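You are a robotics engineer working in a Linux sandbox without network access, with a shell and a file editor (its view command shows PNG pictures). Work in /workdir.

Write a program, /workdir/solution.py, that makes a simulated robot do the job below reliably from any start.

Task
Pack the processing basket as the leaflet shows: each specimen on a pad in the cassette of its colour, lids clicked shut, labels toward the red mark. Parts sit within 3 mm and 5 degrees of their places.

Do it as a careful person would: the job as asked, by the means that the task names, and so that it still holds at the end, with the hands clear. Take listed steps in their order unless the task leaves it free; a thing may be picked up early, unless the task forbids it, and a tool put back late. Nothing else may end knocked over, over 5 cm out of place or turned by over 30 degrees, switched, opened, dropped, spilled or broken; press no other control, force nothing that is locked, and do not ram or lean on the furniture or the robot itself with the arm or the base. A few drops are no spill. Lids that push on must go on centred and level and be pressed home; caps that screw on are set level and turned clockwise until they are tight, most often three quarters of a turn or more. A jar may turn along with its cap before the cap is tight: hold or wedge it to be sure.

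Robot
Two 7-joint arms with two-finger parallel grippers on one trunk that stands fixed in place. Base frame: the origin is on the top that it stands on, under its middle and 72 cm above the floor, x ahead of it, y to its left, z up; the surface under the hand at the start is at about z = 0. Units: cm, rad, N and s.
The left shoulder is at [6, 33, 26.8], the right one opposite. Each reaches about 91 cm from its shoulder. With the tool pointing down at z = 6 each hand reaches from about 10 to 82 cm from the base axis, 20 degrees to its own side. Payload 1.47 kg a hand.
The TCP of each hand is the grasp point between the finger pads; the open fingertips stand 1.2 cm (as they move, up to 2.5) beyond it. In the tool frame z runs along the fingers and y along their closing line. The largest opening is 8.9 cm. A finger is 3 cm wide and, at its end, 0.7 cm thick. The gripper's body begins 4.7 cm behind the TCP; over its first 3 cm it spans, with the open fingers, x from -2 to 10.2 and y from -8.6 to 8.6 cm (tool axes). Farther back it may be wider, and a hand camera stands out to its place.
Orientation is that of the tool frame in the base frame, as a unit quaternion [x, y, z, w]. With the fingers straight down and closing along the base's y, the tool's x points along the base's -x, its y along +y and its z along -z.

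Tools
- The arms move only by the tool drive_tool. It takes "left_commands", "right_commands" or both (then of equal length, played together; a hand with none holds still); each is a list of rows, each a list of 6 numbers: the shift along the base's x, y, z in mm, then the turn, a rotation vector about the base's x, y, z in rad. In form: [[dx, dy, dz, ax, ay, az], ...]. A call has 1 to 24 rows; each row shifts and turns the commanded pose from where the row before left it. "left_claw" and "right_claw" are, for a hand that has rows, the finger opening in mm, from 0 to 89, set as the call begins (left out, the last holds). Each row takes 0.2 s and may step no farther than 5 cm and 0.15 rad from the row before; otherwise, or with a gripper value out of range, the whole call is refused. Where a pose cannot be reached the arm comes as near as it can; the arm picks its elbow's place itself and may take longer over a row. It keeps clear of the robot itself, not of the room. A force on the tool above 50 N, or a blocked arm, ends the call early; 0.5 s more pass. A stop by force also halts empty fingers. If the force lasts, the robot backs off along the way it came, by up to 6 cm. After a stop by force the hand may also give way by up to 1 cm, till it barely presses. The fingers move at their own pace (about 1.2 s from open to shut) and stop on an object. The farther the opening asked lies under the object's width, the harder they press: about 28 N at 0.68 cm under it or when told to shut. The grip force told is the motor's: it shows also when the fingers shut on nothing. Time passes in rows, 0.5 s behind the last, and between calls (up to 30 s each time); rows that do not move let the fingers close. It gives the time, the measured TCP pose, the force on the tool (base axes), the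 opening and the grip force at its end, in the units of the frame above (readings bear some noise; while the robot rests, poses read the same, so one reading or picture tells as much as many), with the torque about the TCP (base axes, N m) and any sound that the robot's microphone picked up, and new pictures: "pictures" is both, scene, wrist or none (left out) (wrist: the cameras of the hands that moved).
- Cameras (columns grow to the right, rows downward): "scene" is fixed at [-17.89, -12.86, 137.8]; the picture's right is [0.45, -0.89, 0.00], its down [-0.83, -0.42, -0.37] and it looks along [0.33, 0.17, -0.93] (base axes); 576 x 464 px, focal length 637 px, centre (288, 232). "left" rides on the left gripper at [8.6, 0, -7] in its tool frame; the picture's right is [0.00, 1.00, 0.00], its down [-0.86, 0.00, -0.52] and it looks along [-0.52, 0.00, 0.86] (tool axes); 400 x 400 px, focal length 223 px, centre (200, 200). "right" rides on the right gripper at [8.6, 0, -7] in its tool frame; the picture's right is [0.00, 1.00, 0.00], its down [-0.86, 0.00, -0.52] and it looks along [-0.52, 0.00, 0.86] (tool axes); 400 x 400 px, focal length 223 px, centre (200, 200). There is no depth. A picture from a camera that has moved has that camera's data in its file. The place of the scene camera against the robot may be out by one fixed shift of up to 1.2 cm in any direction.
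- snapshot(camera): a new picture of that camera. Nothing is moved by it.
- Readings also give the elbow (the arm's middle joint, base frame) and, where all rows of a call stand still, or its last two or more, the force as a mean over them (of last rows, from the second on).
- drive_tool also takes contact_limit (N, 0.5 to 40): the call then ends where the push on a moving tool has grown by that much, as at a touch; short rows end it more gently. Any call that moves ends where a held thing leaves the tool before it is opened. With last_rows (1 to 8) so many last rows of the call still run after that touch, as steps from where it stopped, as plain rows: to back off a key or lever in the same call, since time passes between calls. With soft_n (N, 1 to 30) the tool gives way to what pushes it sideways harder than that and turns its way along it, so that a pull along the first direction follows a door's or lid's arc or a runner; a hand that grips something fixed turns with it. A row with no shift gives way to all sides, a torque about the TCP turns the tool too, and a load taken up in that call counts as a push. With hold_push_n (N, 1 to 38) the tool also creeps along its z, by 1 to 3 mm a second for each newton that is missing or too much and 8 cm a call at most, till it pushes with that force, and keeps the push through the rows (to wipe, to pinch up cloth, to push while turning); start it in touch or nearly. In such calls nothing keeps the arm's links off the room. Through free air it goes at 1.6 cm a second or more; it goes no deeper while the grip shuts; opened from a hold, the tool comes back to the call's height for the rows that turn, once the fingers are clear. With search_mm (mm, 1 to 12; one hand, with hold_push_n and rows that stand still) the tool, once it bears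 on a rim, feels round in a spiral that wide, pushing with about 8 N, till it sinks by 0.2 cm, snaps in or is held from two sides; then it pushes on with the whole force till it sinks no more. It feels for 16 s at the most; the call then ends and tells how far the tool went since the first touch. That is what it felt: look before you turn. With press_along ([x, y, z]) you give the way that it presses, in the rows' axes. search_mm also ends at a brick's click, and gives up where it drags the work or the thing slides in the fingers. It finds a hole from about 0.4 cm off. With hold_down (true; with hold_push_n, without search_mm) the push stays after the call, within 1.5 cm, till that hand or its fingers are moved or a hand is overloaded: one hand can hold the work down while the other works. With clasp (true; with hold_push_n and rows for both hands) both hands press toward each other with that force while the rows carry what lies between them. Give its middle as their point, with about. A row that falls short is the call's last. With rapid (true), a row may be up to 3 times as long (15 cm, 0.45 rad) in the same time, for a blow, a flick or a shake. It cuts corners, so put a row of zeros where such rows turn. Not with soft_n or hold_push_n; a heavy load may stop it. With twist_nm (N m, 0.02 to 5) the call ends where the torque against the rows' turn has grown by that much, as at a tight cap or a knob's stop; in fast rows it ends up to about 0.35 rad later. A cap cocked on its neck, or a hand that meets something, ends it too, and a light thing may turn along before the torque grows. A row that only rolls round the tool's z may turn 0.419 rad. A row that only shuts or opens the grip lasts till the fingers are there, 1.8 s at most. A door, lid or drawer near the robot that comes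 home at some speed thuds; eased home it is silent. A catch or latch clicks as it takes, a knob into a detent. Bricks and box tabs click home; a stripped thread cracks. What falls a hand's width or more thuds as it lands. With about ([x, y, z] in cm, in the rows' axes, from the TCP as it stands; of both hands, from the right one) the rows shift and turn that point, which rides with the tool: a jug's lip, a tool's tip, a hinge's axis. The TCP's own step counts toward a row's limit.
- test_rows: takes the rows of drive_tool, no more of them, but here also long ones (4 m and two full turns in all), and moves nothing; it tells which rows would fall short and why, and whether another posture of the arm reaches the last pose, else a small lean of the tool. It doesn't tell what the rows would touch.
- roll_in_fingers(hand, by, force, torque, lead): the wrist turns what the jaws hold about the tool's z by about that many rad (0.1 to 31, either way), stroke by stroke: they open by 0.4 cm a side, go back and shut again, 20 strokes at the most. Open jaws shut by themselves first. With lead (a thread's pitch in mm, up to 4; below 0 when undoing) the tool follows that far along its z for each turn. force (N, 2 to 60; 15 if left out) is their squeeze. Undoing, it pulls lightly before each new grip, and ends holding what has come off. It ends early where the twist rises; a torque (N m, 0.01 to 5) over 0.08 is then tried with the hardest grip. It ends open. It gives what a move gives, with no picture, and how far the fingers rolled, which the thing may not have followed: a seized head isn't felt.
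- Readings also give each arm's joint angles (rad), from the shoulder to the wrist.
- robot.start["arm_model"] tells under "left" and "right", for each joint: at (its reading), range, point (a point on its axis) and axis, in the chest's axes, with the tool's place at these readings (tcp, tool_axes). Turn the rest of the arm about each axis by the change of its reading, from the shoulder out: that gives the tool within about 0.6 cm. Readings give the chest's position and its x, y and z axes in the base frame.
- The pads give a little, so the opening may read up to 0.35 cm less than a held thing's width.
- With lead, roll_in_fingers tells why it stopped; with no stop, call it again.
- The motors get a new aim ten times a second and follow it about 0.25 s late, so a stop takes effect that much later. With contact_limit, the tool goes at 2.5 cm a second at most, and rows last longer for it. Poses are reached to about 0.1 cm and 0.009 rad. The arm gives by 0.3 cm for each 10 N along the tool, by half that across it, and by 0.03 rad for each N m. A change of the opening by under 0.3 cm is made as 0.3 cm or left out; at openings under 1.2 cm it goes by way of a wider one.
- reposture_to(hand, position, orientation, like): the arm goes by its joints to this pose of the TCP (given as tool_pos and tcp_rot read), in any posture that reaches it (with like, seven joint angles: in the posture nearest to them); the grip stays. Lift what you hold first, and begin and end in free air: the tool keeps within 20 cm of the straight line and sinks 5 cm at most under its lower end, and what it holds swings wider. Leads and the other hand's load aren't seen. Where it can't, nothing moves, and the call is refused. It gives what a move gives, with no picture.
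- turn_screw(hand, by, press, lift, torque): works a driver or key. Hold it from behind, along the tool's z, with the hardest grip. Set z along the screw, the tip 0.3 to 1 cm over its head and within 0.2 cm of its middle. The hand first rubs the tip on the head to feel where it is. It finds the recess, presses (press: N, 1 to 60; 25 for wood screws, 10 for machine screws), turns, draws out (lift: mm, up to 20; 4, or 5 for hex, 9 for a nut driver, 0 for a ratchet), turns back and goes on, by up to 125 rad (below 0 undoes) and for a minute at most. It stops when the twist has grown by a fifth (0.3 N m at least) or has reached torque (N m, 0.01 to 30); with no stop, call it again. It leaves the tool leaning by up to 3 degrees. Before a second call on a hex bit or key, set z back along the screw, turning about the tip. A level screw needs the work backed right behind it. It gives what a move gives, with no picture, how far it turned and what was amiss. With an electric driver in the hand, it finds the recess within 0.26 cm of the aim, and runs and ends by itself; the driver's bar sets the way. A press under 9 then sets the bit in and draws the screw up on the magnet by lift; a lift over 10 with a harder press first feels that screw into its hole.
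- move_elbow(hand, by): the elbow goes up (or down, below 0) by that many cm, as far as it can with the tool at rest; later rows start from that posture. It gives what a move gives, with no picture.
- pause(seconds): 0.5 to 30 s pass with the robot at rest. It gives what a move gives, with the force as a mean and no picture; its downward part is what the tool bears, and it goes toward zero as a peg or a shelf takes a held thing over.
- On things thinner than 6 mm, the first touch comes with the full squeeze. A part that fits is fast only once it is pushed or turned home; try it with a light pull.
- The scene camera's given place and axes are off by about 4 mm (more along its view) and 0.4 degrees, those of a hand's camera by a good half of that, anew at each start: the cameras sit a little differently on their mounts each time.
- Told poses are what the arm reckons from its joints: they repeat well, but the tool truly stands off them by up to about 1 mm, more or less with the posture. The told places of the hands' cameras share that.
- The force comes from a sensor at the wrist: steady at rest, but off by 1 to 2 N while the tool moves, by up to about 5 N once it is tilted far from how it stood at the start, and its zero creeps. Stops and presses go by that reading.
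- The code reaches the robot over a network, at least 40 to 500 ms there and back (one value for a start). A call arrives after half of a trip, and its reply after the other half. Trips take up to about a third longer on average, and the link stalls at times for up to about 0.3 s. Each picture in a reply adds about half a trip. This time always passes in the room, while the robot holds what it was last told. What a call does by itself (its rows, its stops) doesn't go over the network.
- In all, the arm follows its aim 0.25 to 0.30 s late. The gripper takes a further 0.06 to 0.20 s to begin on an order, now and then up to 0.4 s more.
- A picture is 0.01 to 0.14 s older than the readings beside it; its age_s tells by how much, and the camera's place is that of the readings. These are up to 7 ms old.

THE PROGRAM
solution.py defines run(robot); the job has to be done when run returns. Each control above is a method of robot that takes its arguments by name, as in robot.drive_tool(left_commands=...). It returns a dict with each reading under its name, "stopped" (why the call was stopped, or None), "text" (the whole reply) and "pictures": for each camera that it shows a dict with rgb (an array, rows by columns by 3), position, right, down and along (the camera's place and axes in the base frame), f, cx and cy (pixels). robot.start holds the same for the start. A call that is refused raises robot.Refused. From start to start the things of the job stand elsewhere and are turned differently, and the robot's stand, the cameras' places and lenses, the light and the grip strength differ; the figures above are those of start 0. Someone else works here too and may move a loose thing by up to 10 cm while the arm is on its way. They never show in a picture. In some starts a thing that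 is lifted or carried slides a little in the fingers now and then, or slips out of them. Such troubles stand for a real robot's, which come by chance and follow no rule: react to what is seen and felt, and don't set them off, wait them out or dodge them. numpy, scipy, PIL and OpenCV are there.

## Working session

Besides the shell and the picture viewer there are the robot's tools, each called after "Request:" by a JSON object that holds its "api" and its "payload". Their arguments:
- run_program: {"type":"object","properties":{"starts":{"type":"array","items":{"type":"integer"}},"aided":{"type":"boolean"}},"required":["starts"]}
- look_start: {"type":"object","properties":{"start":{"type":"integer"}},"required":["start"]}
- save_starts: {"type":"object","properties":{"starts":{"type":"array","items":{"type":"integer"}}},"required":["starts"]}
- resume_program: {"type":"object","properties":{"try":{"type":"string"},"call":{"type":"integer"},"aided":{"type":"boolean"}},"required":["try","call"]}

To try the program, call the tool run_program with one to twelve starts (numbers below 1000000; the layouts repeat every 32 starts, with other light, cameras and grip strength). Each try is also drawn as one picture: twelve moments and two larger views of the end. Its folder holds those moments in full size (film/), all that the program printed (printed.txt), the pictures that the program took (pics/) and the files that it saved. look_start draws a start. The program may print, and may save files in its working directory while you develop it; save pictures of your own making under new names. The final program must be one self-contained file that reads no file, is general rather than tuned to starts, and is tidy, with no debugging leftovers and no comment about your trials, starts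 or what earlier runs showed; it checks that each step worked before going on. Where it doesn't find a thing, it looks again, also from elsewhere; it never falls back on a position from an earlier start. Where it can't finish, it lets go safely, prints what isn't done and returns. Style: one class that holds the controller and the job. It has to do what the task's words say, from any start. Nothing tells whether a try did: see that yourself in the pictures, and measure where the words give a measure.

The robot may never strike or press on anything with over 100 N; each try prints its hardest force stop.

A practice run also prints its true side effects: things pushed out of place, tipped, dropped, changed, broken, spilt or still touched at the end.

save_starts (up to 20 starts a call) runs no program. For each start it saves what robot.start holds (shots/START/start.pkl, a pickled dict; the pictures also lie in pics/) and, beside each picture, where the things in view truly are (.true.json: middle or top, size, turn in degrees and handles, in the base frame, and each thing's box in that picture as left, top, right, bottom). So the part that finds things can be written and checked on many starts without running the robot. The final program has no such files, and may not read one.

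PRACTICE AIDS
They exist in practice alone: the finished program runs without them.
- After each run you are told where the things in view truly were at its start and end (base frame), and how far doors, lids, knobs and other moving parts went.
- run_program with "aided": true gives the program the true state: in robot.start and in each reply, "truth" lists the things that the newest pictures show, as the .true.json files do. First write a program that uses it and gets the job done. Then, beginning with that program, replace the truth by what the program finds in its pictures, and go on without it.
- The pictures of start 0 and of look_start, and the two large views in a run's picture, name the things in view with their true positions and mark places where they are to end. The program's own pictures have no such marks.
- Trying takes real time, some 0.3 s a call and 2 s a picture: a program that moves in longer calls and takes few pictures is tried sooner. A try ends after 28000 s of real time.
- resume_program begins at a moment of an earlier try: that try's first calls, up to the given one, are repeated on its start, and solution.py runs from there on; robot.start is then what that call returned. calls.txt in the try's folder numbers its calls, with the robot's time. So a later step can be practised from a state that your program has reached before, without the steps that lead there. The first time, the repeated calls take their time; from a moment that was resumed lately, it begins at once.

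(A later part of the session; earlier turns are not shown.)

```bash
cd /workdir; sed -n 520,960p dev/main.py
```

```text
        picture = self.robot.snapshot(camera=camera)['pictures'][camera]
        rgb = picture['rgb'].astype('f4') + 1
        level = rgb.mean(2)
        rgb /= np.median((rgb / level[..., None])[(level > 45) & (level < 235)], 0)
        rgb = cv2.GaussianBlur(rgb, (0, 0), 0.5)
        grey = rgb.mean(2)
        band = cv2.GaussianBlur(grey, (0, 0), 3) - grey
        dark = band / np.sqrt(cv2.GaussianBlur(band ** 2, (0, 0), 5) + (2 + 0.03 * grey) ** 2)
        pale = cv2.morphologyEx(np.log(rgb.min(2) + 10), cv2.MORPH_OPEN, np.ones((13, 13)))
        maps = {'grey': grey, 'dark': np.clip(dark, -1.5, 1.5), 'white': np.maximum(2.5 * (pale - np.median(pale)), 0)}
        hue, saturation, value = cv2.split(cv2.cvtColor(cv2.GaussianBlur(rgb, (0, 0), 0.6), cv2.COLOR_RGB2HSV))
        for name, (_, low, high, least, most) in COLOURS.items():
            vivid = np.clip(np.minimum(saturation - least, most - saturation) * 10 + 0.5, 0, 1)
            maps[name] = ((hue - low) % 360 < high - low) * (value > 22) * vivid
        axes = np.transpose([picture['right'], picture['down'], picture['along']])
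        told = raised(frame(picture['position'], Rotation.from_matrix(axes).as_rotvec()), self.excess.get(camera, 0))
        lens = np.array([[picture['f'], 0, picture['cx'] - 0.5], [0, picture['f'], picture['cy'] - 0.5], [0, 0, 1]])
        view = Record(rgb=rgb, maps=maps, told=told, eye=told, lens=lens)
        if camera in HANDS:
            half, tip = self.width(camera) / 2, finger_tip(self.width(camera))
            fingers = mirrored((-1.5, 1.5, half - 0.1, half + 1.1, tip - 5, tip), (-2, 2, half + 0.4, 8, -6, tip - 3.2))
            view.eye, view.tool = told @ self.mount[camera], self.tool(camera)
            view.gripper = np.array(fingers + [(-2, 6.8, -9, 9, -9, -6.6)])
        return view

    @staticmethod
    def project(view, points):
        seen = carry(inv(view.eye), points) @ view.lens.T
        return seen[..., :2] / np.maximum(seen[..., 2:], 1e-3)

    def sample(self, view, image, points):
        pixels = self.project(view, points).astype('f4').reshape(len(points), -1, 2)
        return cv2.remap(image, pixels, None, cv2.INTER_LINEAR).reshape(points.shape[:-1])

    def visible(self, view, points, parts):
        """Which points lie in the picture, hidden neither by the parts nor by the gripper."""
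        pixels = self.project(view, points)
        seen = ((pixels > 3) & (pixels < np.array(view.rgb.shape[1::-1]) - 4)).all(1)
        for pose, boxes in [(p.pose, p.shape.solids) for p in parts] + [(view.tool, view.gripper)]:
            seen &= ~cuts(pose, boxes, points, view.eye[:3, 3])
        return seen

    @staticmethod
    def placed(parts, pose):
        return [Record(**{**vars(p), 'pose': pose @ p.pose}) for p in parts]

    @staticmethod
    def template(parts, cell):
        """The look of a stack of parts from above: weights on the picture's maps, each at its height."""
        nx, ny = np.ceil((parts[0].shape.size[:2] / 2 + 0.9) / cell).astype(int)
        grid = np.dstack(np.meshgrid(np.arange(-nx, nx + 1) * cell, np.arange(-ny, ny + 1) * cell, 0))
        open_above, layers = np.ones(grid.shape[:2], bool), {}
        for p in reversed(parts):
            x, y, _ = np.moveaxis(carry(inv(p.pose), grid + [0, 0, p.pose[2, 3]]), 2, 0)
            length, breadth, height = p.shape.size
            ring = p.kind == 'specimen'
            outside = np.hypot(x, y) - length / 2 if ring else np.maximum(abs(x) - length / 2, abs(y) - breadth / 2)
            if len(p.shape.marks) and cell < 0.15:
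                ink = sum(np.clip((hx - abs(x - mx)) / cell + 0.5, 0, 1)
                          * np.clip((hy - abs(y - my)) / cell + 0.5, 0, 1) for mx, my, _, hx, hy in p.shape.marks)
                plate = open_above & (outside < (0 if p.kind == 'lid' else -0.4))
                if (ink * plate).sum() > 1:
                    key = 'dark', round(p.pose[2, 3] + p.shape.marks[0, 2], 1)
                    layers[key] = layers.get(key, 0) + (ink - ink[plate].mean()) * plate
            around = (outside > 0.3) & (outside < 0.9)
            for colour, low, high in ((p.colour, -0.45, 0), ('tan', -9, -0.5)) if ring else ((p.colour, -9, 0),):
                inside = open_above & (low < outside) & (outside < high)
                if colour and inside.sum() * cell ** 2 > 3:
                    key = colour, round(p.pose[2, 3] + 0.7 * height, 1)
                    layers[key] = layers.get(key, 0) + (inside / inside.sum() - around / around.sum()) * 4 / cell ** 2
            open_above &= outside > 0
        total = sum(weights[weights > 0].sum() for weights in layers.values())
        return [(name, z, (weights / total).astype('f4')) for (name, z), weights in layers.items()]

    def search(self, views, parts, guess, radius, spread, count=1):
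        """The best (score, pose) matches within radius and spread (rad) of the guess, in its plane.
        A narrow search is always fine enough to show holes and slots."""
        base = parts[0].shape
        cell, step = np.array([base.cell, base.step]) / (2 if radius < 2 and base.cell > 0.15 else 1)
        layers, reach, gap = self.template(parts, cell), int(radius / cell), 0.8 * base.size[:2].min()
        ny, nx = np.array(layers[0][2].shape) // 2 + reach
        matches = []
        for turn in np.arange(-int(spread / step), int(spread / step) + 1) * step:
            pose, scores = guess @ upright(0, 0, 0, turn), 0
            for name, z, weights in layers:
                plane = pose @ [[cell, 0, -nx * cell], [0, cell, -ny * cell], [0, 0, z], [0, 0, 1]]
                flat = sum(cv2.warpPerspective(view.maps[name], view.lens @ (inv(view.eye) @ plane)[:3],
                                               (2 * nx + 1, 2 * ny + 1), flags=cv2.INTER_LINEAR | cv2.WARP_INVERSE_MAP)
                           for view in views)
                scores = scores + cv2.matchTemplate(flat, weights, cv2.TM_CCORR) / len(views)
            for _ in range(count):
                _, score, _, (u, v) = cv2.minMaxLoc(scores)
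                matches.append((score, pose @ upright((u - reach) * cell, (v - reach) * cell, 0)))
                cv2.circle(scores, (u, v), int(gap / cell), -9, -1)
        return distinct(matches, gap)[:count]

    @staticmethod
    def tint(colour, against=None):
        """Weights on red, green and blue that show a colour and ignore grey and the colour against which it lies."""
        def chroma(name):
            rgb = cv2.cvtColor(np.float32([[[COLOURS[name][0], 1, 1]]]), cv2.COLOR_HSV2RGB)[0, 0]
            return (rgb - rgb.mean()) / norm(rgb - rgb.mean())
        if colour == 'white':
            return np.full(3, 1 / 3, 'f4')
        weights = chroma(colour)
        if against:
            weights = weights - max(0, weights @ chroma(against)) * chroma(against)
        return weights / (weights @ chroma(colour))

    def outline(self, view, p):
        """Points on a part's outline as the camera sees it, with the directions across and along it."""
        corners = carry(p.pose, p.shape.hull)
        ring = corners[cv2.convexHull(self.project(view, corners).astype('f4'), returnPoints=False)[:, 0]]
        points, along = [], []
        for a, b in zip(ring, np.roll(ring, -1, 0)):
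            count = int(norm(b - a) / 0.42)
            points += [a + (b - a) * (k + 0.5) / count for k in range(count)]
            along += [(b - a) / norm(b - a)] * count
        points, along = np.reshape(points, (-1, 3)), np.reshape(along, (-1, 3))
        across = np.cross(along, points - view.eye[:3, 3])
        across *= (np.sign(((points - corners.mean(0)) * across).sum(1)) / norm(across, axis=1))[:, None]
        return points, across, 0.12 * along

    def probe(self, view, image, points, across, along, half, span):
        """Scans across marks of a given half width, or across outlines (half = 0).

        Each row holds the expected point, the pixel where it was found, the picture's direction across it and a weight.
        """
        offsets = np.linspace(-span, span, 21)

        def profile(shift):
            lines = points[:, None] + across[:, None] * (offsets + shift)[:, None]
            return self.sample(view, image, lines[:, :, None] + along[:, None, None] * [[-1], [0], [1]]).mean(2)

        if half:
            light = profile(half + 0.07) + profile(-half - 0.07)
            contrast = (light - profile(half - 0.07) - profile(0.07 - half)) / (light.mean(1, keepdims=True) + 10)
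        else:
            inner = profile(-0.06)
            contrast = (inner - profile(0.06)) / (abs(np.percentile(inner, 75)) + 15)
        peak = contrast.argmax(1).clip(1, len(offsets) - 2)
        before, top, after = (contrast[np.arange(len(points)), peak + k] for k in (-1, 0, 1))
        nudge = np.clip((after - before) / (4 * top - 2 * before - 2 * after + 1e-6), -1, 1)
        found = points + across * (offsets[peak] + nudge * span / 10)[:, None]
        pixels = self.project(view, found)
        tangent = self.project(view, found + 0.1 * along) - pixels
        weight = (top >= np.maximum(before, after)) * (top > 0.05) * np.clip(top / max(np.median(top), 0.1), 0, 1)
        return np.c_[points, pixels, tangent[:, ::-1] * [1, -1] / norm(tangent, axis=1)[:, None], weight]

    def measure(self, view, parts, span, around, against):
        """Probes the outline of a single coloured part, or else the parts' visible marks."""
        rows = [np.zeros((0, 8))]
        for p in parts:
            marks = p.shape.marks
            if parts[0].colour:
                points, across, along = self.outline(view, p)
                seen = self.visible(view, points + 0.05 * across, around)
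                if seen.any():
                    rows.append(self.probe(view, view.rgb @ self.tint(p.colour, against), points[seen], across[seen],
                                           along[seen], 0, span))
            elif len(marks):
                points = carry(p.pose, marks[:, :3])
                for axis in (0, 1):
                    half, across = marks[0, 3 + axis], p.pose[None, :3, axis]
                    along = p.pose[None, :3, 1 - axis] * marks[0, 4 - axis] / 2
                    seen = np.all([self.visible(view, points + side * across * (half + 0.08), parts + around)
                                   for side in (1, -1)], 0)
                    if seen.any():
                        rows.append(self.probe(view, view.maps['grey'], points[seen], across, along, half,
                                               min(span, 2.5 * half)))
        return np.vstack(rows)

    def fit(self, views, parts, pose, slack, around=(), against=None):
        """Refines a pose by robust least squares; slack is how far it may shift and turn in its own axes.

        The result has the pose, and the count and share of the probes that agree with it.
        """
        rough = parts[0].kind == 'specimen'
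        noise, slack = parts[0].shape.noise, np.r_[slack, 0.03 if rough else 1e-5]
        slack[3:] *= (0.2, 0.2, 0.01, 1) if rough else 1
        start, change = pose, np.zeros(7)
        for span in (0.5, 0.35, 0.2, 0.2) if parts[0].colour else (0.28, 0.2):
            found = [self.measure(view, self.placed(parts, pose), span, list(around), against) for view in views]
            local = [carry(inv(pose), rows[:, :3]) for rows in found]
            weight = np.concatenate([rows[:, 7] for rows in found])

            def errors(x):
                moved = start @ frame(x[:3], x[3:6]) @ np.diag([1 + x[6], 1 + x[6], 1, 1])
                return np.concatenate([((self.project(view, carry(moved, points)) - rows[:, 3:5]) * rows[:, 5:7]).sum(1)
                                       for view, points, rows in zip(views, local, found)])

            for width in np.maximum((12 * span, 5 * span, 0), 2 * noise):
                error = errors(change)
                slopes = np.array([errors(change + step) - error for step in 1e-4 * np.eye(7)]) / 1e-4
                trust = weight / (1 + (error / width) ** 2) / (3 * noise ** 2)
                change = change - np.linalg.solve(slopes * trust @ slopes.T + np.diag(slack ** -2.0),
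                                                  slopes * trust @ error + change / slack ** 2)
            pose = start @ frame(change[:3], change[3:6])
        agree = (weight > 0) & (abs(errors(change)) < 2.5 * noise)
        return Record(pose=pose, count=agree.sum(), probes=len(agree), share=agree.sum() / max(len(agree), 12))

    def lock(self, views, parts, pose, slack, around=(), against=None):
        """A fit that has not slipped by a row of holes or slots: it moves on while a neighbouring one is better."""
        best = self.fit(views, parts, pose, slack, around, against)
        pitch = 0.4 if parts[0].kind in ('cassette', 'lid') else 0.95
        for _ in range(4 if parts[0].colour is None and best.share > 0.4 else 0):
            fits = [self.fit(views, parts, best.pose @ upright(x * pitch, y * pitch, 0), slack, around)
                    for x, y in ((1, 0), (-1, 0), (0, 1), (0, -1))]
            rival = max(fits, key=lambda fit: 3 * fit.count - 2 * fit.probes)
            if 3 * (rival.count - best.count) <= 2 * (rival.probes - best.probes):
                break
            best = rival
        return best

    # ------------------------------------------------------------------ finding things

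    def looks_right(self, view, item, pose):
        """Tells apart the things whose marks or outlines are alike."""
        def mean(image, points):
            return self.sample(view, image, carry(pose, points)).mean()

        if item.kind == 'specimen':
            rim, (low, high) = item.shape.hull[1::2], COLOURS[item.colour][1:3]
            ink = np.float32([[[mean(channel, rim) for channel in cv2.split(view.rgb)]]])
            return low < cv2.cvtColor(ink, cv2.COLOR_RGB2HSV)[0, 0, 0] < high \
                and mean(view.maps['tan'], rim * (0.5, 0.5, 1)) > 0.4
        if item.kind == 'lid':
            return sum(mean(view.maps[colour], item.shape.marks[:, :3]) for colour in COLOURS.keys() - {'tan'}) < 0.5
        if item.kind in PLATES:
            handle = mean(view.maps['grey'], [(x, y, 2.6) for x in (-1.2, 0, 1.2) for y in (-0.2, 0.2)])
            plate = mean(view.maps['grey'], [(x, y, 0.3) for x in (-4.2, -3.2, 3.2, 4.2) for y in (-1.4, 1.4)])
            return (handle < 0.6 * plate) == (item.kind == 'cover')
        if item.kind in UPTURNED.values():
            face = [(x, y, item.shape.size[2]) for x, y in product(np.linspace(-1.7, 1.7, 13), repeat=2)]
            darker, lighter = np.percentile(self.sample(view, view.maps['grey'], carry(pose, face)), (20, 80))
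            return darker > 0.87 * lighter and mean(view.maps[item.colour], face) > 0.3
        return True

    def in_basket(self, pose):
        return self.basket is not None and (abs(carry(inv(self.basket), pose[:3, 3])[:2]) < (9, 4)).all()

    def detect(self, view, item, centre, radius):
        """Poses of parts like this one that lie flat within radius of a point on the table, the surest first."""
        if item.kind in PLATES + ('basket',):
            floor = [part('tier')]
            matches = [match for z in ((0.8, 1.5, 2.2) if item.kind == 'basket' else (0.3,))
                       for match in self.search([view], floor, upright(*centre, z), radius, np.pi / 2, 4)]
            fits = [(score, self.lock([view], floor, pose, LOOSE[:3] + (0.03, 0.03, 0.1)))
                    for score, pose in matches if score > 0.3]
            poses = [pose for _, pose in distinct([(3 * fit.count - 2 * fit.probes, fit.pose) for score, fit in fits
                                                   if max(score, fit.share) > 0.75 and fit.count > 40], 8)]
            if item.kind == 'basket':
                return [raised(pose, -1.5) for pose in sorted(poses, key=lambda pose: -pose[2, 3])
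                        if self.looks_right(view, floor[0], pose)]
        else:
            guess = upright(*centre, GRIPS[item.kind].rests[-1], self.tray_yaw)
            matches = self.search([view], [part(item.kind, item.colour)], guess, radius, np.pi / 2, 5)
            poses = [pose for score, pose in matches if score > {'lid': 0.85, 'specimen': 0.42}.get(item.kind, 0.6)]
        return [pose for pose in poses if self.looks_right(view, item, pose) and not self.in_basket(pose)]

    def stations(self, kind):
        """Hands and poses to look over the bench from, first where this kind most likely lies."""
        tray = {'basket': -5, 'cassette': 24, 'tier': 24, 'cover': 24}.get(kind, -34)
        for x, y in sorted(product((9, -5), (24, -5, -34, -55)), key=lambda spot: abs(spot[1] - tray)):
            spot = self.bench @ upright(x, y, 0)
            hand = min(HANDS, key=lambda hand: self.polar(hand, spot)[0])
            distance, bearing = self.polar(hand, spot)
            if distance < 45:
                yield hand, self.outward(hand, max(distance + 8, 22), bearing, 28)
            else:
                yield hand, self.outward(hand, min(distance - 4, 64), bearing, 24) @ upright(0, 0, 0, 2.8)

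    def survey(self, kind, colour):
        """Yields loose parts of one kind: first those seen before, then what shows from one station after another."""
        def known():
            while match := next((p for p in self.sightings if (p.kind, p.colour) == (kind, colour)), None):
                self.sightings = [p for p in self.sightings if p is not match]
                yield match

        yield from known()
        for model, (hand, station) in product([part(kind, colour)] + guises(kind, colour), self.stations(kind)):
            self.make_way(hand)
            if self.overhang(station) < 3 and self.travel(hand, station):
                view = self.look(hand)
                poses = self.detect(view, model, carry(view.tool, (-4, 0, 0))[:2], 30)
                self.sightings += [part(kind, colour, pose, model.kind != kind) for pose in poses
                                   if ((inv(self.bench) @ pose)[:2, 3] < (32, 52)).all()]
                yield from known()

    def lock_cassette(self, views, item, poses, slack, around):
        """The fit on which a cassette's slots and outline agree best and that runs through no wall:
        the slots alone look the same turned round."""
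        alone, fits = [part(item.kind, item.colour)], []
        outlines = [self.fit(views, alone, pose, slack, around) for pose in poses]
        poses = poses + [fit.pose for fit in outlines]
        for guess in (best_of((fit.count, fit.pose) for fit in outlines),
                      best_of(self.search(views, alone, pose, 0.8, 0.11)[0] for pose in poses)):
            slotted = self.lock(views, traced(item), guess, slack, around)
            for pose in (slotted.pose, slotted.pose @ upright(0, 2 * CAVITY_Y, 0, np.pi)):
                rim = self.fit(views, alone, pose, FIXED, around)
                ends = carry(pose, [[(0, -3.3, 0.8)], [(0, 3.3, 0.8)]])
                walled = any(cuts(p.pose, p.shape.solids, *ends)[0] for p in around)
                fits.append(Record(pose=pose, count=0 if walled else slotted.count + rim.count,
                                   share=min(slotted.share, 2 * rim.share)))
        return max(fits, key=lambda fit: fit.count)

    def confirm(self, views, item, pose, slack=LOOSE):
        """The fit of a loose part near a pose, or None if the views do not bear it out."""
        around = self.placed(self.packed, self.basket)
        poses = [pose, pose @ upright(0, 0, 0, np.pi)][:1 + ('cassette' in item.kind)]
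        if item.kind == 'cassette':
            fit = self.lock_cassette(views, item, poses, slack, around)
        else:
            fits = [self.lock(views, traced(item), guess, slack, around) for guess in poses]
            fit = max(fits, key=lambda fit: fit.count)
        lowest = 1.4 if self.in_basket(fit.pose) else -0.4
        sound = fit.share > (0.88 if item.kind in PLATES else 0.75) and fit.count > 18 and lowest < fit.pose[2, 3] < 9
        return fit if sound and self.looks_right(views[0], item, fit.pose) else None

    def recognise(self, views, item):
        """The fit of a part that still lies about as it was last seen, or None."""
        _, pose = self.search(views, [part(item.kind, item.colour)], item.pose, 2, 0.15)[0]
        return self.confirm(views, item, pose) if apart(pose, item.pose) < 1.8 else None

    def inspect(self, view, item):
        """Updates a loose part's pose from a close view: as it was last seen, or else lying flat nearby."""
        fit = self.recognise([view], item)
        if not fit:
            poses = sorted(self.detect(view, item, item.pose[:2, 3], 13), key=lambda pose: apart(pose, item.pose))
            fit = next(filter(None, (self.confirm([view], item, pose) for pose in poses)), None)
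        if fit:
            item.pose = self.resting(item, fit.pose)
            self.sightings = [p for p in self.sightings if p.kind != item.kind or apart(p.pose, item.pose) > 2]
        return bool(fit)

    def seek(self, views, item):
        """The fit of a part at any height and slant near its pose, or None; like parts lying as before don't count."""
        packed = self.placed(self.packed, self.basket)
        others = [p.pose for p in packed + self.sightings
                  if (p.kind, p.colour) == (item.kind, item.colour) and apart(p.pose, item.pose) < 17
                  and (fit := self.recognise(views, p)) and abs((fit.pose - p.pose)[2, 3]) < 0.3]
        alone, half = [part(item.kind, item.colour)], item.shape.size[:2].min() / 2
        highest = 9 if apart(item.pose, self.basket) < 20 else 4

        def is_new(pose):
            return all(apart(pose, other) > 3 for other in others) \
                and all(apart(pose, p.pose) > 1 or (pose - p.pose)[2, 3] > 0.3 for p in packed if p.kind == item.kind)

        for slant, ways in ((0, 1), (0.27, 6), (0.55, 12), (0.85, 16)):
            planes = [frame((*item.pose[:2, 3], z), slant * np.array([np.cos(a), np.sin(a), 0]))
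                      @ upright(0, 0, 0, self.tray_yaw)
                      for z in np.arange(0.2 + half * np.sin(slant), highest, 0.8)
                      for a in np.arange(ways) * 2 * np.pi / ways]
            matches = [match for plane in planes for match in self.search(views, alone, plane, 10, np.pi / 2, 3)
                       if match[0] > 0.25 and is_new(match[1])]
            fits = [fit for _, pose in sorted(matches, key=lambda match: -match[0])[:8]
                    if (fit := self.confirm(views, item, pose, ASKEW)) and is_new(fit.pose)]
            if fits:
                return max(fits, key=lambda fit: fit.count / (15 + apart(fit.pose, item.pose)))
        return None

    def neighbours(self, views, item):
        """The loose parts that lie within a finger's room of this one, the nearest first."""
        found = []
        for kind, colour in dict.fromkeys(step[:2] for step in LEAFLET[len(self.packed) - 1:]):
            model, half = part(kind, colour), SHAPES[kind].size[:2] / 2
            for pose in self.detect(views[0], model, item.pose[:2, 3], half.max() + 7):
                if (fit := self.confirm(views, model, pose)) and apart(fit.pose, item.pose) > 2:
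                    gap = norm(np.maximum(abs(inv(fit.pose) @ item.pose)[:2, 3] - half, 0))
                    if gap < item.shape.size[:2].max() / 2 + 2:
                        found.append((gap, part(kind, colour, fit.pose, stuck=True)))
        return [p for _, p in sorted(found, key=lambda entry: entry[0])]

    def view_pairs(self, item, z, back):
        """Yields a hand with two views of the place of a part, then likewise from the other side."""
        ways = [(hand, upright(*item.pose[:2, 3], z, yaw_of(self.aim[hand]) + turn) @ DOWN @ upright(-back, 0, 0))
                for hand in HANDS for turn in np.arange(8) * np.pi / 4]
        ways = sorted(((self.strain(*way) + 2 * (way[0] in self.parked), *way) for way in ways), key=lambda way: way[0])
        behind = next(way for way in ways if abs(wrap(yaw_of(way[2]) - yaw_of(ways[0][2]))) > 2)
        for strain, hand, pose in (ways[0], behind):
            self.make_way(hand)
            stops = (pose @ upright(0, side, 0) for side in (4, -4, 0, 8, -8) if strain < np.inf)
            if views := list(islice((self.look(hand) for stop in stops if self.travel(hand, stop)), 2)):
                yield hand, views

    def examine(self, item):
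        """Updates the pose of a part that is astray; if it is found upside down, its kind says so."""
        for z, back in ((16, 2), (TRAVEL_Z, 6)):
            for guise, pairs in zip(guises(item.kind, item.colour, item.pose), tee(self.view_pairs(item, z, back))):
                for item.hand, views in pairs:
                    if fit := self.seek(views, guise):
                        item.kind, item.colour, item.shape = guise.kind, guise.colour, guise.shape
                        item.pose = self.resting(item, fit.pose)
                        item.around = [] if self.in_basket(item.pose) else self.neighbours(views, item)
                        return True
        item.lost = True
        return False

    def track_basket(self, view, around=(), wide=True, heights=(0,)):
        """Updates the basket's pose from a view; False if it does not show."""
        for radius, spread in ((1.5, 0.08), (13, np.pi / 2))[:1 + wide]:
            pose = best_of(self.search([view], self.packed, at_height(levelled(self.basket), z), radius, spread)[0]
                           for z in heights)
            fit = self.lock([view], self.packed, pose, LEVEL, around)
            if fit.share > 0.7 and fit.count > 15:
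                self.basket = fit.pose
                return True
        return False

    def find_bench(self):
        """Lays a frame between the tray of the pads and that of the cassettes, with y toward the latter.
        A tray that the scene camera does not show is looked for in front of its arm."""
        view = self.look('scene')

        def middle(hand, kind, colours):
            spots = [pose[:2, 3] for colour in colours
                     for pose in self.detect(view, part(kind, colour), (45, 0), 60)[:4 // len(colours)]]
            return np.median(spots or [self.outward(hand, 18, 0, 0)[:2, 3]], 0)

        right, left = middle('right', 'pad', ['teal']), middle('left', 'cassette', ['yellow', 'blue', 'orange'])
        self.bench = upright(*(left + right) / 2, 0, np.arctan2(right[0] - left[0], left[1] - right[1]))
        self.tray_yaw = yaw_of(self.bench) - np.pi / 2

    def find_basket(self):
        for seen in self.survey('basket', None):
            self.basket = seen.pose
            if all(self.calibrate(hand) for hand in HANDS[::-1]):
                return
            self.basket, self.mount = None, {hand: np.eye(4) for hand in HANDS}
        raise Setback('the basket was not found')

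    def calibrate(self, hand):
        """Circles over the basket to learn how the camera sits on the hand, and on which side the red mark is."""
        self.make_way(hand)
        self.set_opening(hand, 8.9)
        for _ in range(4):
            views, poses = [], []
            distance, bearing = self.polar(hand, self.basket)
            for twist in np.radians((-135, -45, 45, 135)):
                if self.travel(hand, self.outward(hand, distance, bearing, TRAVEL_Z) @ upright(0, 0, 0, -twist)):
                    view = self.look(hand)
```

```bash
cd /workdir; sed -n 960,1260p dev/main.py
```

```text
                    view = self.look(hand)
                    if not self.track_basket(view, heights=np.linspace(-1.5, 1.5, 11)):
                        break
                    views.append(view)
                    poses.append(self.fit([view], self.packed, self.basket, LOOSE).pose)
                    if apart(poses[0], poses[-1]) > 2.5:
                        break
            if len(views) > 2 and self.solve_mount(hand, views, poses) and self.read_mark(views):
                self.gauge(hand, views[0])
                return True
        return False

    def solve_mount(self, hand, views, poses):
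        corners = [(x, y, 1.8) for x in (-6, 6) for y in (-3, 3)]

        def errors(x):
            true = carry(upright(x[6], x[7], 0, x[8]), corners)
            seen = [carry(view.told @ frame(x[:3], x[3:6]) @ inv(view.eye) @ pose, corners)
                    for view, pose in zip(views, poses)]
            return np.r_[np.ravel(seen - true) / 0.06, x[:3] / (0.2, 0.2, 0.45), x[3:6] / 0.004]

        solution = least_squares(errors, np.r_[np.zeros(6), self.basket[:2, 3], yaw_of(self.basket)])
        if np.sqrt(np.mean(solution.fun ** 2)) > 1.5:
            return False
        x = solution.x
        self.mount[hand], self.basket = frame(x[:3], x[3:6]), upright(x[6], x[7], 0, x[8])
        for view in views:
            view.eye = view.told @ self.mount[hand]
        return True

    def read_mark(self, views):
        """Turns the basket's frame so that the red mark lies at -y."""
        strip = [(x, -y, 0.7) for x in np.linspace(-1.8, 1.8, 9) for y in (4.3, 4.5, 4.7)]
        turned = self.basket @ upright(0, 0, 0, np.pi)
        here, there = (max(self.sample(view, view.maps['red'], carry(pose, strip)).mean() for view in views)
                       for pose in (self.basket, turned))
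        if there > here:
            self.basket = turned
        return max(here, there) > 2 * min(here, there) + 0.1

    def gauge(self, hand, view):
        """Touches the basket's floor to learn the hand's true height; its camera stays where the view shows it."""
        touched = self.touch(hand, carry(self.basket, (5.5, 0, 1.8)))
        excess = 1.8 + finger_tip(0) - self.tool(hand)[2, 3]
        if touched and abs(excess) < 0.6:
            self.excess[hand] += excess
            self.aim[hand], self.mount[hand] = self.tool(hand), inv(raised(view.told, excess)) @ view.eye
        self.rise(hand)
        self.set_opening(hand, 8.9)

    # ------------------------------------------------------------------ picking

    def headroom(self, item, pose, width):
        """How far back along its axis the tool must stay for its fingers to clear the table and what lies around."""
        half = (width + GRIPS[item.kind].room) / 2
        section = [(y, 0) for y in np.arange(width / 2 + 0.1, half + 0.6, 0.25)] + [(half + y, z) for y, z in FLANK]
        points = carry(pose, [(x, side * y, finger_tip(width) - z)
                              for x in np.linspace(-1.5, 1.5, 11) for side in (1, -1) for y, z in section])
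        lifts = [0, (points[:, 2].min() - min(item.pose[2, 3], 0.4)) / pose[2, 2]]
        for p in item.around + self.placed(self.packed if apart(pose, self.basket) < 20 else [], self.basket):
            enter, leave = pierce(p.pose, p.shape.solids, points, -pose[:3, 2])
            lifts += list(leave[enter < leave] + 0.05)
        return max(lifts)

    def grasps(self, item):
        """Ways to hold a part: the tool's pose in its frame, the width held, where the fingers go, and a cost.
        Only the proper ones, upright and in the middle, are good to pack with."""
        grip = GRIPS[item.kind]
        for crosswise, flip, side, lean in product((0, 1), (1, -1), (0, 1, -1), LEANS):
            width, length = (grip.length, grip.width) if crosswise else (grip.width, grip.length)
            if width > 8.5:
                continue
            tips = 0.15 if crosswise and item.kind == 'cassette' else grip.tips
            middle = upright(0, 0, tips, grip.across + (crosswise + flip - 1) * np.pi / 2) @ DOWN
            pose = (middle @ frame((flip * side * min(1.7, length / 2 - 1), 0, 0), (0, lean, 0))
                    @ upright(np.clip(5 * lean, -1.5, 1.5), 0, -finger_tip(width)))
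            lift = self.headroom(item, item.pose @ pose, width)
            pose = pose @ upright(0, 0, -lift)
            edge = np.linspace(-length / 2, length / 2, 41) * (item.kind != 'specimen')
            x, _, z = carry(inv(pose) @ middle, [(x, 0, tips - item.shape.size[2]) for x in edge]).T
            bite = finger_tip(width) - z[abs(x) < 1.5].min(initial=9)
            if bite > 0.15:
                makeshift = 1.5 * crosswise + abs(side) + 3 * abs(lean)
                yield Record(pose=pose, width=width, spot=(crosswise, side), proper=not makeshift,
                             cost=makeshift + 3 * bool(makeshift) + min(lift / bite, 1 / bite))

    @staticmethod
    def alike(item, pose):
        """The poses in which a part looks and fits as in this one."""
        return [pose @ upright(0, 0, 0, turn) for turn in np.arange(0, 6, item.shape.period)]

    def hover(self, item, target, failed):
        """Brings over the part the hand that can most easily take it, shunning the spots where it failed."""
        def way(hand, grasp):
            low = item.pose @ grasp.pose
            alone = self.strain(hand, low)
            places = self.alike(item, self.basket @ target) if grasp.proper and alone < np.inf else []
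            cost, later = min([(alone + 3 + 3 * grasp.proper, [])] + [(self.strain(hand, low, pose @ grasp.pose),
                              [pose @ grasp.pose]) for pose in places], key=lambda option: option[0])
            shunned = sum(3 * (spot == grasp.spot) + (spot[0] == grasp.spot[0]) for spot in failed)
            return cost + grasp.cost + shunned + 0.3 * (hand in self.parked), hand, grasp, later

        grasps = list(self.grasps(item))
        for choice, limit in (([grasp for grasp in grasps if grasp.proper], 7), (grasps, 40)):
            ways = sorted((way(hand, grasp) for hand in HANDS for grasp in choice), key=lambda way: way[0])
            for cost, item.hand, item.grasp, later in ways[:8]:
                low = item.pose @ item.grasp.pose
                if cost < limit:
                    if item.kind in UPTURNED.values():
                        self.find_spots(self.other(item.hand), item)
                    if item.stuck or not (later and self.lies_flat(item)):
                        self.find_spots(item.hand, item)
                    self.make_way(item.hand)
                    self.rise(item.hand)
                    self.set_opening(item.hand, item.grasp.width + GRIPS[item.kind].room)
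                    if self.travel(item.hand, self.above(low, 7), [low], later):
                        return True
        return False

    @staticmethod
    def resting(item, pose):
        """Snaps a measured pose to the surface that the part lies on."""
        rest = min(GRIPS[item.kind].rests, key=lambda z: abs(z - pose[2, 3]))
        if tilt_of(pose) > (0.2 if item.kind == 'specimen' else 0.07):
            return pose
        return upright(*pose[:2, 3], rest if abs(rest - pose[2, 3]) < 0.25 else pose[2, 3], yaw_of(pose))

    @staticmethod
    def lies_flat(item):
        return tilt_of(item.pose) < 0.07 and item.pose[2, 3] < 1.5

    def sight(self, item):
        """A view from above that bears out the part, or None; for a mere likeness the hand goes closer."""
        for step in (6, 0):
            view = self.look(item.hand)
            if item.astray or self.inspect(view, item):
                return view
            if not (step and self.detect(view, item, item.pose[:2, 3], 3)):
                break
            self.feel(item.hand, self.aim[item.hand] @ upright(0, 0, step), 0.5, 8)
        return None

    def pick(self, item, target):
        """Looks until the part is found lying still, then takes it, unless it has fallen into its place.
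        False if it is not there or cannot be taken."""
        failed = []
        for _ in range(7):
            if item.astray and not self.examine(item):
                return False
            if item.astray and not item.stuck and self.is_lodged(item, target):
                return True
            if not self.hover(item, target, failed):
                break
            before, high = item.pose, self.sight(item)
            if not high:
                item.astray = True
            elif apart(before, item.pose) < 2 and norm(turn_of(inv(before) @ item.pose)) < 0.3 \
                    and self.crowding(item.hand, item.pose @ item.grasp.pose) < np.inf:
                if self.close_on(item, high, 0.1 * bool(failed)):
                    return True
                failed.append(item.grasp.spot)
        return False

    def close_on(self, item, high, sink):
        """Comes down on a part, looking again from close by, then grips it (deeper by sink) and lifts it a little."""
        hand, grasp, grip = item.hand, item.grasp, GRIPS[item.kind]
        ready = grasp.pose @ upright(0, 0, grip.tips - item.shape.size[2] - 1.3)
        if self.feel(hand, item.pose @ ready, 0.5, 8):
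            return False
        fit = self.fit([high, self.look(hand)], traced(item), item.pose, LOOSE, self.placed(self.packed, self.basket))
        if fit.share > 0.7:
            item.pose = self.resting(item, fit.pose)
        elif not item.astray:
            return False
        low = item.pose @ grasp.pose @ upright(0, 0, sink)
        self.feel(hand, item.pose @ ready, 0.5, 8)
        touched = self.feel(hand, low, 0.25)
        if not touched and norm(miss := (low - self.tool(hand))[:3, 3]) > 0.1:
            touched = self.feel(hand, frame(miss) @ low)
        if self.tool(hand)[2, 3] < low[2, 3] + 0.3 + 2 * sink:
            if touched:  # the fingertips swing forward as they close
                self.move(hand, self.aim[hand] @ upright(0, 0, -0.12 - 0.4 * abs(low[2, 1])))
            self.set_opening(hand, grasp.width - grip.squeeze)
            if abs(self.width(hand) - grasp.width) < 0.25:
                if item.kind == 'pad' and item.pose[2, 3] == grip.rests[-1] and not item.astray:
                    self.tray_yaw += wrap(yaw_of(item.pose) - self.tray_yaw, np.pi)
                item.origin, item.pose = item.pose, inv(self.tool(hand)) @ item.pose
                item.pose[1, 3] = 0
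                self.held, self.clicked, item.stuck = item, False, False
                if not self.feel(hand, self.aim[hand] @ upright(0, 0, -2.5), 0.5, 8):
                    return True
                self.held, item.pose, item.astray = None, item.origin, True
            self.set_opening(hand, grasp.width + grip.room)
        return False

    def check_hold(self, hand):
        item = self.held
        if item and item.hand == hand and self.width(hand) < item.grasp.width - GRIPS[item.kind].squeeze + 0.12:
            self.held, item.pose, item.astray = None, self.tool(hand) @ item.pose, True
            self.drive(hand, self.between(self.aim[hand], raised(self.aim[hand], 1), 0.2))
            raise Setback(f'the {item.kind} left the fingers')

    def let_go(self):
        item, self.held = self.held, None
        item.pose = self.tool(item.hand) @ item.pose
        item.astray = not self.lies_flat(item)
        self.set_opening(item.hand, item.grasp.width + 0.7)
        self.move(item.hand, self.aim[item.hand] @ upright(0, 0, -2), step=0.7)

    def find_spots(self, hand, item):
        """Looks round for poses on the bench with only plain surface under and around the part, toward the basket."""
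        if hand in item.spots:
            return
        self.make_way(hand)
        half, spots = item.shape.size[:2] / 2 + 2, []
        ground = carry(self.bench, np.dstack(np.meshgrid(*(np.arange(*ends, 1 / 3) for ends in BENCH), 0.2)))
        square = np.dstack(np.meshgrid(*[np.arange(-42, 43) / 3] * 2, 0))
        plain, toward = np.zeros(ground.shape[:2], 'u1'), self.polar(hand, item.pose)[1]
        for bearing in sorted((-0.8, -0.3, 0.3, 0.8), key=lambda bearing: abs(bearing - toward)):
            station = self.outward(hand, 42, bearing, 24)
            if len(distinct(spots, 3)) > 3 or self.overhang(station) or not self.travel(hand, station):
                continue
            self.set_opening(hand, 8.9)
            view = self.look(hand)
            smooth = cv2.GaussianBlur(np.log(view.rgb + 10), (0, 0), 1)
            busy = cv2.morphologyEx(smooth, cv2.MORPH_GRADIENT, np.ones((3, 3))).max(2)
            seen = self.visible(view, ground.reshape(-1, 3), []).reshape(plain.shape)
            seen = cv2.erode(seen.astype('u1'), np.ones((7, 7))) > 0
            plain[seen] = self.sample(view, busy, ground)[seen] < 0.1
            for yaw in self.tray_yaw + np.arange(4) * np.pi / 4:
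                patch = (abs(carry(upright(0, 0, 0, yaw_of(self.bench) - yaw), square)[..., :2]) < half).all(2)
                free = cv2.erode(plain, patch.astype('u1'), borderValue=0)[::4, ::4]
                poses = [upright(x, y, 0, yaw) for x, y, _ in ground[::4, ::4][free > 0]]
                spots += [(-apart(pose, item.pose) - 1.3 * apart(pose, self.basket), pose) for pose in poses
                          if 22 < self.polar(hand, pose)[0] < 56 and apart(pose, self.basket) > 17]
        item.spots[hand] = [pose for _, pose in distinct(spots, 3)[:8]]

    def set_aside(self):
        """Puts the held part down where it can be taken anew: on a clear spot, back where it lay, or right below."""
        item, hand = self.held, self.held.hand
        lows = [min((spot @ upright(0, 0, 0, turn) @ inv(item.pose) for turn in (0, np.pi)),
                    key=lambda pose: self.strain(hand, pose)) for spot in item.spots.get(hand, ())]
        lows = [low for low in lows if self.strain(hand, low) < 10] + [item.origin @ inv(item.pose)]
        while self.held:
            with suppress(Setback):
                low = lows.pop(0) if (chosen := bool(lows)) else at_height(self.aim[hand], 3)
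                if not chosen or self.travel(hand, self.above(low), [low]):
                    if not self.feel(hand, raised(low, 1.5), 0.5, 8):
                        self.feel(hand, raised(low, -1), 0.3)
                    self.let_go()

    def make_room(self, item, target):
        """Draws a part that lies in the basket away from its walls; elsewhere puts aside one of the loose parts
        that hem it in. False if there is none to be taken."""
        if self.in_basket(item.pose):
            x, _, z = carry(inv(self.basket), item.pose[:3, 3])
            self.slide(item, upright(*carry(self.basket, (np.clip(x, -5.3, 5.3), 0, z)), yaw_of(item.pose)))
            return True
        for other in item.around:
            if self.pick(other, target):
                self.set_aside()
                self.sightings.append(part(other.kind, other.colour, other.pose, other.astray))
                return True
        return False

    @contextmanager
    def reaching(self, hand, options, path):
        """Keeps the hand at the end of the easiest option's path, three poses, and then takes it back.
        The last joint needs a quarter turn to spare, or the elbow would swing out on the way."""
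        for option in sorted(options, key=lambda option: self.strain(hand, path(option)[0])):
            start, near, end = path(option)
            if all(joints[6] > -1.3 for _, joints in self.plans(hand, [start])[:1]) \
                    and self.travel(hand, start) and self.reachable(hand, [near, end]):
                with ExitStack() as way_back:
                    way_back.callback(self.move, hand, start)
                    self.move(hand, near)
                    way_back.callback(self.move, hand, near)
                    if not self.feel(hand, end, 0.5, 8):
                        yield option
                        return
        raise Setback('the hands cannot meet')

    def turn_over(self, kind, colour):
        """Rights the held part: the hands turn toward each other, and the other one takes it by its free sides."""
        item, grip = self.held, GRIPS[kind]
        meeting = min((upright(38, y, 21) for y in (-5, -10, 0, 5, 10, 15)),
                      key=lambda pose: self.overhang(pose, ((0, 45, 0), (0, -45, 0))))
        giver, taker = item.hand, self.other(item.hand)
        side, width = 1 if taker == 'left' else -1, grip.width + grip.length - item.grasp.width

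        def path(hold, *stages):
            return [meeting @ frame((0, side * y, 0), (side * quarters * np.pi / 2, 0, 0)) @ hold
                    for y, quarters in stages]

        self.set_opening(taker, width + 1.2)
        turns = [upright(0, 0, 0, k * np.pi / 2) for k in range(4)]
        holds = [upright(0, 0, finger_tip(width) - 0.1, grip.across + (k + item.grasp.spot[0]) * np.pi / 2) @ DOWN
                 for k in (1, -1)]
        with self.reaching(giver, turns, lambda turn: path(turn @ inv(item.pose), (-25, 0), (-8, 1), (0, 1))) as turn:
            righted = turn @ upright(0, 0, SHAPES[kind].size[2]) @ DOWN
            with self.reaching(taker, holds, lambda hold: path(righted @ hold, (25, 2), (8, 1), (0, 1))) as hold:
```

```bash
cd /workdir; sed -n 1260,1540p dev/main.py; ls runs | tail -30
```

```text
            with self.reaching(taker, holds, lambda hold: path(righted @ hold, (25, 2), (8, 1), (0, 1))) as hold:
                self.set_opening(taker, width - grip.squeeze)
                if abs(self.width(taker) - width) > 0.25:
                    self.set_opening(taker, width + 1.2)
                    raise Setback(f'the {kind} could not be passed on')
                self.let_go()
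                item.kind, item.colour, item.shape = kind, colour, SHAPES[kind]
                self.held, item.hand, item.pose, item.grasp = item, taker, inv(hold), Record(width=width, proper=False)
        self.make_way(taker)

    # ------------------------------------------------------------------ placing

    def measure_hold(self, view, against=None):
        """Updates how the part sits in the fingers; returns it as it stands in the room."""
        item = self.held
        alone, expected = [part(item.kind, item.colour)], view.tool @ item.pose
        axis = int(GRIPS[item.kind].across == 0)
        slack = np.array([0.5, 0.5, 0.1 if item.kind == 'pad' else 0.3, 0.005, 0.005, 0.005])
        slack[axis], slack[3 + axis] = 0.04, 0.06
        best = self.fit([view], traced(item), expected, slack, against=against)
        if best.share < 0.85 or len(item.shape.marks):
            guesses = [raised(expected, -drop) @ frame(turn=pitch * np.eye(3)[axis])
                       for drop in (0, 0.35, 0.7) for pitch in (0, 0.06, -0.06, 0.13, -0.13)]
            pose = best_of(self.search([view], alone, guess, 1.5, 0)[0] for guess in guesses)
            best = max(best, self.fit([view], traced(item), pose, slack, against=against), key=lambda fit: fit.count)
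        if best.share < 0.5:
            raise Setback(f'the {item.kind} is not seen in the fingers')
        item.pose = inv(view.tool) @ best.pose
        slip = item.pose @ item.grasp.pose
        if tilt_of(slip) > 0.16 or norm(slip[:2, 3]) > 1:
            raise Setback(f'the {item.kind} has slid too far in the fingers')
        return part(item.kind, item.colour, best.pose)

    def release_pose(self, item, target):
        """The tool pose at which the held part is let go: seated, or with the fingertips on its cassette's rim."""
        pose = target @ inv(item.pose)
        if item.kind in INLAYS:
            rim = self.basket[2, 3] + self.cassette_at(inv(self.basket) @ target).pose[2, 3] + 1.7
            pose = at_height(pose, rim + finger_tip(self.width(item.hand)))
        return raised(pose, 0.1) if item.kind == 'lid' else pose

    def cassette_at(self, target):
        """The uppermost cassette on the target's side of the basket."""
        return [p for p in self.packed if p.kind == 'cassette' and p.pose[0, 3] * target[0, 3] > 0][-1]

    def backdrop(self, item, target):
        """The colour against which a part shows in its place."""
        return self.cassette_at(target).colour if item.kind == 'pad' else 'teal' if item.kind == 'specimen' else None

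    def viewpoints(self, item, low):
        """Poses near the place of release from which the camera sees past the held part."""
        top = at_height(low, max(self.above(low)[2, 3], low[2, 3] + 5.5))
        if item.kind in PLATES:
            return sorted((top @ upright(-3, y, 0) for y in (12, -12)), key=lambda pose: self.strain(item.hand, pose))
        return [top @ upright(-back, 0, 0) for back in (5, 2.5, 0)]

    def approach(self, item, target):
        """Carries the part to a viewpoint at the basket and looks until the basket is found standing still."""
        hand = item.hand
        for _ in range(5):
            before = self.basket
            goals = sorted(self.alike(item, target), key=lambda goal: self.strain(hand, before @ goal @ inv(item.pose)))
            for goal in goals:
                low = self.release_pose(item, before @ goal)
                if any(self.travel(hand, pose, [at_height(low, pose[2, 3]), low]) for pose in self.viewpoints(item, low)):
                    break
            else:
                raise Setback(f'the place of the {item.kind} is out of reach')
            view = self.look(hand)
            held = self.measure_hold(view)
            if not self.track_basket(view, [held]):
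                self.seek_basket(hand)
            elif apart(before, self.basket) < 0.5 and abs(wrap(yaw_of(before) - yaw_of(self.basket))) < 0.06:
                return goal
        raise Setback('the basket was not found standing still')

    def seek_basket(self, hand):
        """Looks for the basket from higher up and from the sides."""
        for x, y in ((-4, 0), (-4, 12), (-4, -12), (8, 0), (-14, 0)):
            if self.travel(hand, at_height(self.centred(hand, self.basket), 20) @ upright(x, y, 0)):
                view = self.look(hand)
                if self.track_basket(view, self.placed([self.held], view.tool) if self.held else []):
                    return
        raise Setback('the basket is lost from sight')

    def settle(self, hand, goal):
        """Moves to a pose and takes out what the arm then misses of it."""
        self.move(hand, goal)
        for _ in range(2):
            miss = (goal - self.tool(hand))[:3, 3] * (1, 1, 0)
            if norm(miss) > 0.05:
                self.move(hand, frame(miss) @ self.aim[hand])

    def lower(self, item, goal):
        """Sets the held part down, feeling round if it catches on an edge; False if it does not get there."""
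        hand, grip = item.hand, GRIPS[item.kind]
        low = self.release_pose(item, self.basket @ goal)
        self.move(hand, at_height(low, self.aim[hand][2, 3]))
        if self.feel(hand, raised(low, grip.entry), 0.5, 8):
            return False
        view = self.look(hand)
        held = self.measure_hold(view, self.backdrop(item, goal))
        fit = self.fit([view], self.packed, self.basket, LEVEL, [held])
        if fit.probes > 30 and fit.share < 0.4:
            return False
        low = self.release_pose(item, self.basket @ goal)
        self.settle(hand, raised(low, grip.entry - 0.3))
        for x, y in NUDGES:
            if x or y:
                self.settle(hand, at_height(low @ upright(x, y, 0), self.aim[hand][2, 3] + 0.3))
            self.feel(hand, at_height(self.aim[hand], low[2, 3] - 0.5))
            gap = self.tool(hand)[2, 3] - low[2, 3]
            if gap < grip.play:
                if item.kind not in INLAYS and gap > 0.2:
                    self.drive(hand, [self.aim[hand]] * int(6 + 5 * gap), hold_push_n=10)
                return gap > -0.4
        return False

    def place(self, item, target):
        """Brings the held part to its place and lets go."""
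        for _ in range(2):
            goal = self.approach(item, target)
            if self.lower(item, goal):
                self.let_go()
                item.pose = self.basket @ goal
                return
        raise Setback(f'the {item.kind} did not go into its place')

    def offset(self, item, target):
        """The pose of a loose part relative to its place."""
        offset = inv(self.basket @ target) @ item.pose
        turn = yaw_of(offset)
        return offset @ upright(0, 0, 0, wrap(turn, item.shape.period) * (item.kind != 'specimen') - turn)

    def is_lodged(self, item, target):
        """Whether a loose part lies so near its place that it can be slid or pressed home."""
        if item.kind in UPTURNED.values():
            return False
        offset = self.offset(item, target)
        if item.kind in INLAYS:
            return norm(offset[:2, 3]) < 1.6 and offset[2, 3] < 1 and abs(yaw_of(offset)) < 0.3
        return norm(offset[:2, 3]) < 0.33 and offset[2, 3] < GRIPS[item.kind].play and abs(yaw_of(offset)) < 0.07

    def view_seat(self, item):
        """Updates the pose of a part that should lie in its place; False if it does not show there.
        A plate hides the basket, so it is viewed from where the basket was."""
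        hand, goal = item.hand, inv(self.basket) @ item.pose
        plate, inlay = item.kind in PLATES, item.kind in INLAYS
        self.rise(hand, 3.5)
        viewpoint = at_height(self.viewpoints(item, self.centred(hand, item.pose))[0], self.aim[hand][2, 3] + 3 * plate)
        if self.reachable(hand, [viewpoint]):
            self.move(hand, viewpoint)
        view = self.look(hand)
        if not plate:
            self.track_basket(view, [item], wide=False)
        slack = (0.3, 0.3, 0.05, 0.01, 0.01, 0.05) if inlay else (0.3, 0.3, 0.2, 0.03, 0.03, 0.05)
        locate = self.fit if plate else self.lock
        fit = locate([view], traced(item), self.basket @ goal, slack, self.placed(self.packed, self.basket),
                     self.backdrop(item, goal))
        if fit.share > 0.6:
            item.pose = fit.pose
        return fit.share > 0.6

    def touch(self, hand, spot):
        """Sets the shut fingertips on a spot in the basket."""
        self.make_way(hand)
        self.rise(hand)
        self.set_opening(hand, 0)
        face = upright(*spot, yaw_of(self.basket))
        lows = [raised(face, finger_tip(0)) @ upright(0, 0, 0, turn) @ DOWN for turn in (np.pi / 2, -np.pi / 2)]
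        for low in sorted(lows, key=lambda pose: norm(turn_of(inv(self.aim[hand]) @ pose))):
            if self.travel(hand, self.above(low, 3), [low]):
                if self.feel(hand, raised(low, 0.7), 0.5, 8) or self.feel(hand, raised(low, -1)):
                    return True
        return False

    def press(self, item, *forces):
        """Presses a part home with one force after another; True once it has clicked."""
        for force in forces if self.touch(item.hand, carry(item.pose, (0, 0, GRIPS[item.kind].press))) else ():
            if not self.clicked:
                self.drive(item.hand, [self.aim[item.hand]] * 6, hold_push_n=force)
        return self.clicked

    def slide(self, item, goal):
        """Draws a part in the basket to a level pose under a light push.
        One that leans on a wall is drawn by its upper edge, or its lower edge would bind."""
        spot = carry(item.pose, (0, 0, GRIPS[item.kind].press))
        if (goal - item.pose)[:2, 3] @ item.pose[:2, 2] > 0.12 * apart(goal, item.pose):
            axes = (inv(self.basket) @ item.pose)[:2, :3]
            reach = abs(axes[:, :2]) @ item.shape.size[:2] / 2 - (0, 1.2)  # the fingertips are wide along y
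            spot += self.basket[:3, :3] @ (*(-reach * axes[:, 2] / abs(axes[:, 2]).max()), 0.7)
        if self.touch(item.hand, spot):
            start = self.aim[item.hand]
            end = at_height(goal @ inv(levelled(item.pose)) @ start, start[2, 3])
            self.drive(item.hand, [start] * 3 + self.between(start, end, 0.12) + [end] * 3, hold_push_n=4)
            item.pose = goal

    def seat(self, item, target):
        """Makes sure that the part sits in its place, sliding or pressing it home if need be."""
        for limit in (0.16, 0.2, 0.24, 0.28):
            if not any(locate(item) and self.is_lodged(item, target) for locate in (self.view_seat, self.examine)):
                break
            offset = self.offset(item, target)
            home = abs(offset[2, 3]) / 0.35 + tilt_of(offset) / 0.09 < 1.3
            if item.kind == 'lid':
                home = home and self.press(item, 14, 26, 38)
            elif item.kind in INLAYS:
                home = home and norm(offset[:2, 3]) < (limit if item.kind == 'specimen' else 0.28)
                if not home:
                    self.slide(item, item.pose @ inv(offset))
            elif not home:
                self.press(item, 14)
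                item.pose = item.pose @ inv(offset)
            if home:
                return self.packed.append(part(item.kind, item.colour, target @ at_height(levelled(offset), 0)))
        item.stuck = True
        raise Setback(f'the {item.kind} does not sit in its place')

    def note(self, *_):
        pass

    def install(self, kind, colour, target):
        """Fetches a part and puts it at the target, a pose in the basket's frame.
        A part that was put down or dropped on the way is the first to be tried again."""
        problem = Setback(f'no {kind} was found that could be taken')
        for item in islice(self.survey(kind, colour), 12):
            try:
                if self.pick(item, target):
                    if item.kind != kind:
                        self.turn_over(kind, colour)
                    if self.held and item.grasp.proper:
                        self.place(item, target)
                    if not self.held:
                        return self.seat(item, target)
                elif item.lost or not self.make_room(item, target):
                    continue
            except Setback as setback:
                problem, item.astray, item.stuck = setback, True, item.stuck or bool(self.held)
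                self.note(setback)
            if self.held:
                self.set_aside()
            self.sightings.insert(0, part(kind, colour, item.pose, item.astray or item.kind != kind, item.stuck))
        raise problem

    # ------------------------------------------------------------------ the job

    def target(self, kind, x, z):
        """A place of the leaflet in the basket's frame, allowing for how the parts under it have come to sit."""
        place = upright(x, 0, z)
        if kind == 'cassette':
            return at_height([p for p in self.packed if p.kind in ('basket', 'tier')][-1].pose @ place, z)
        if kind not in PLATES:
            place = self.cassette_at(place).pose @ upright(0, CAVITY_Y, z)
        if kind == 'specimen':
            place[:2, 3] = (place[:2, 3] + (x, CAVITY_Y)) / 2
        return place

    def run(self):
        try:
            self.find_bench()
            self.find_basket()
            for kind, colour, x, z in LEAFLET:
                self.install(kind, colour, self.target(kind, x, z))
            print('The basket is packed.')
        except Setback as setback:
            left = [f'{colour} {kind}' if colour else kind for kind, colour, *_ in LEAFLET[len(self.packed) - 1:]]
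            print(f'Stopped, as {setback}. Not packed:', ', '.join(left))
        self.withdraw()

    def withdraw(self):
        """Takes both hands out of the way."""
        for hand in sorted(HANDS, key=lambda hand: hand in self.parked):
            with suppress(Setback):
                self.park(hand)


def run(robot):
    BasketPacker(robot).run()
033_start144
033_start146
034_start129
034_start147
034_start148
034_start149
034_start151
034_start152
034_start154
034_start155
034_start156
034_start157
034_start158
034_start159
035_start148
036_start148
037_start158
038_start60
039_start121
039_start129
039_start160
039_start162
039_start163
039_start164
039_start165
039_start166
039_start167
039_start168
039_start169
039_start172
```

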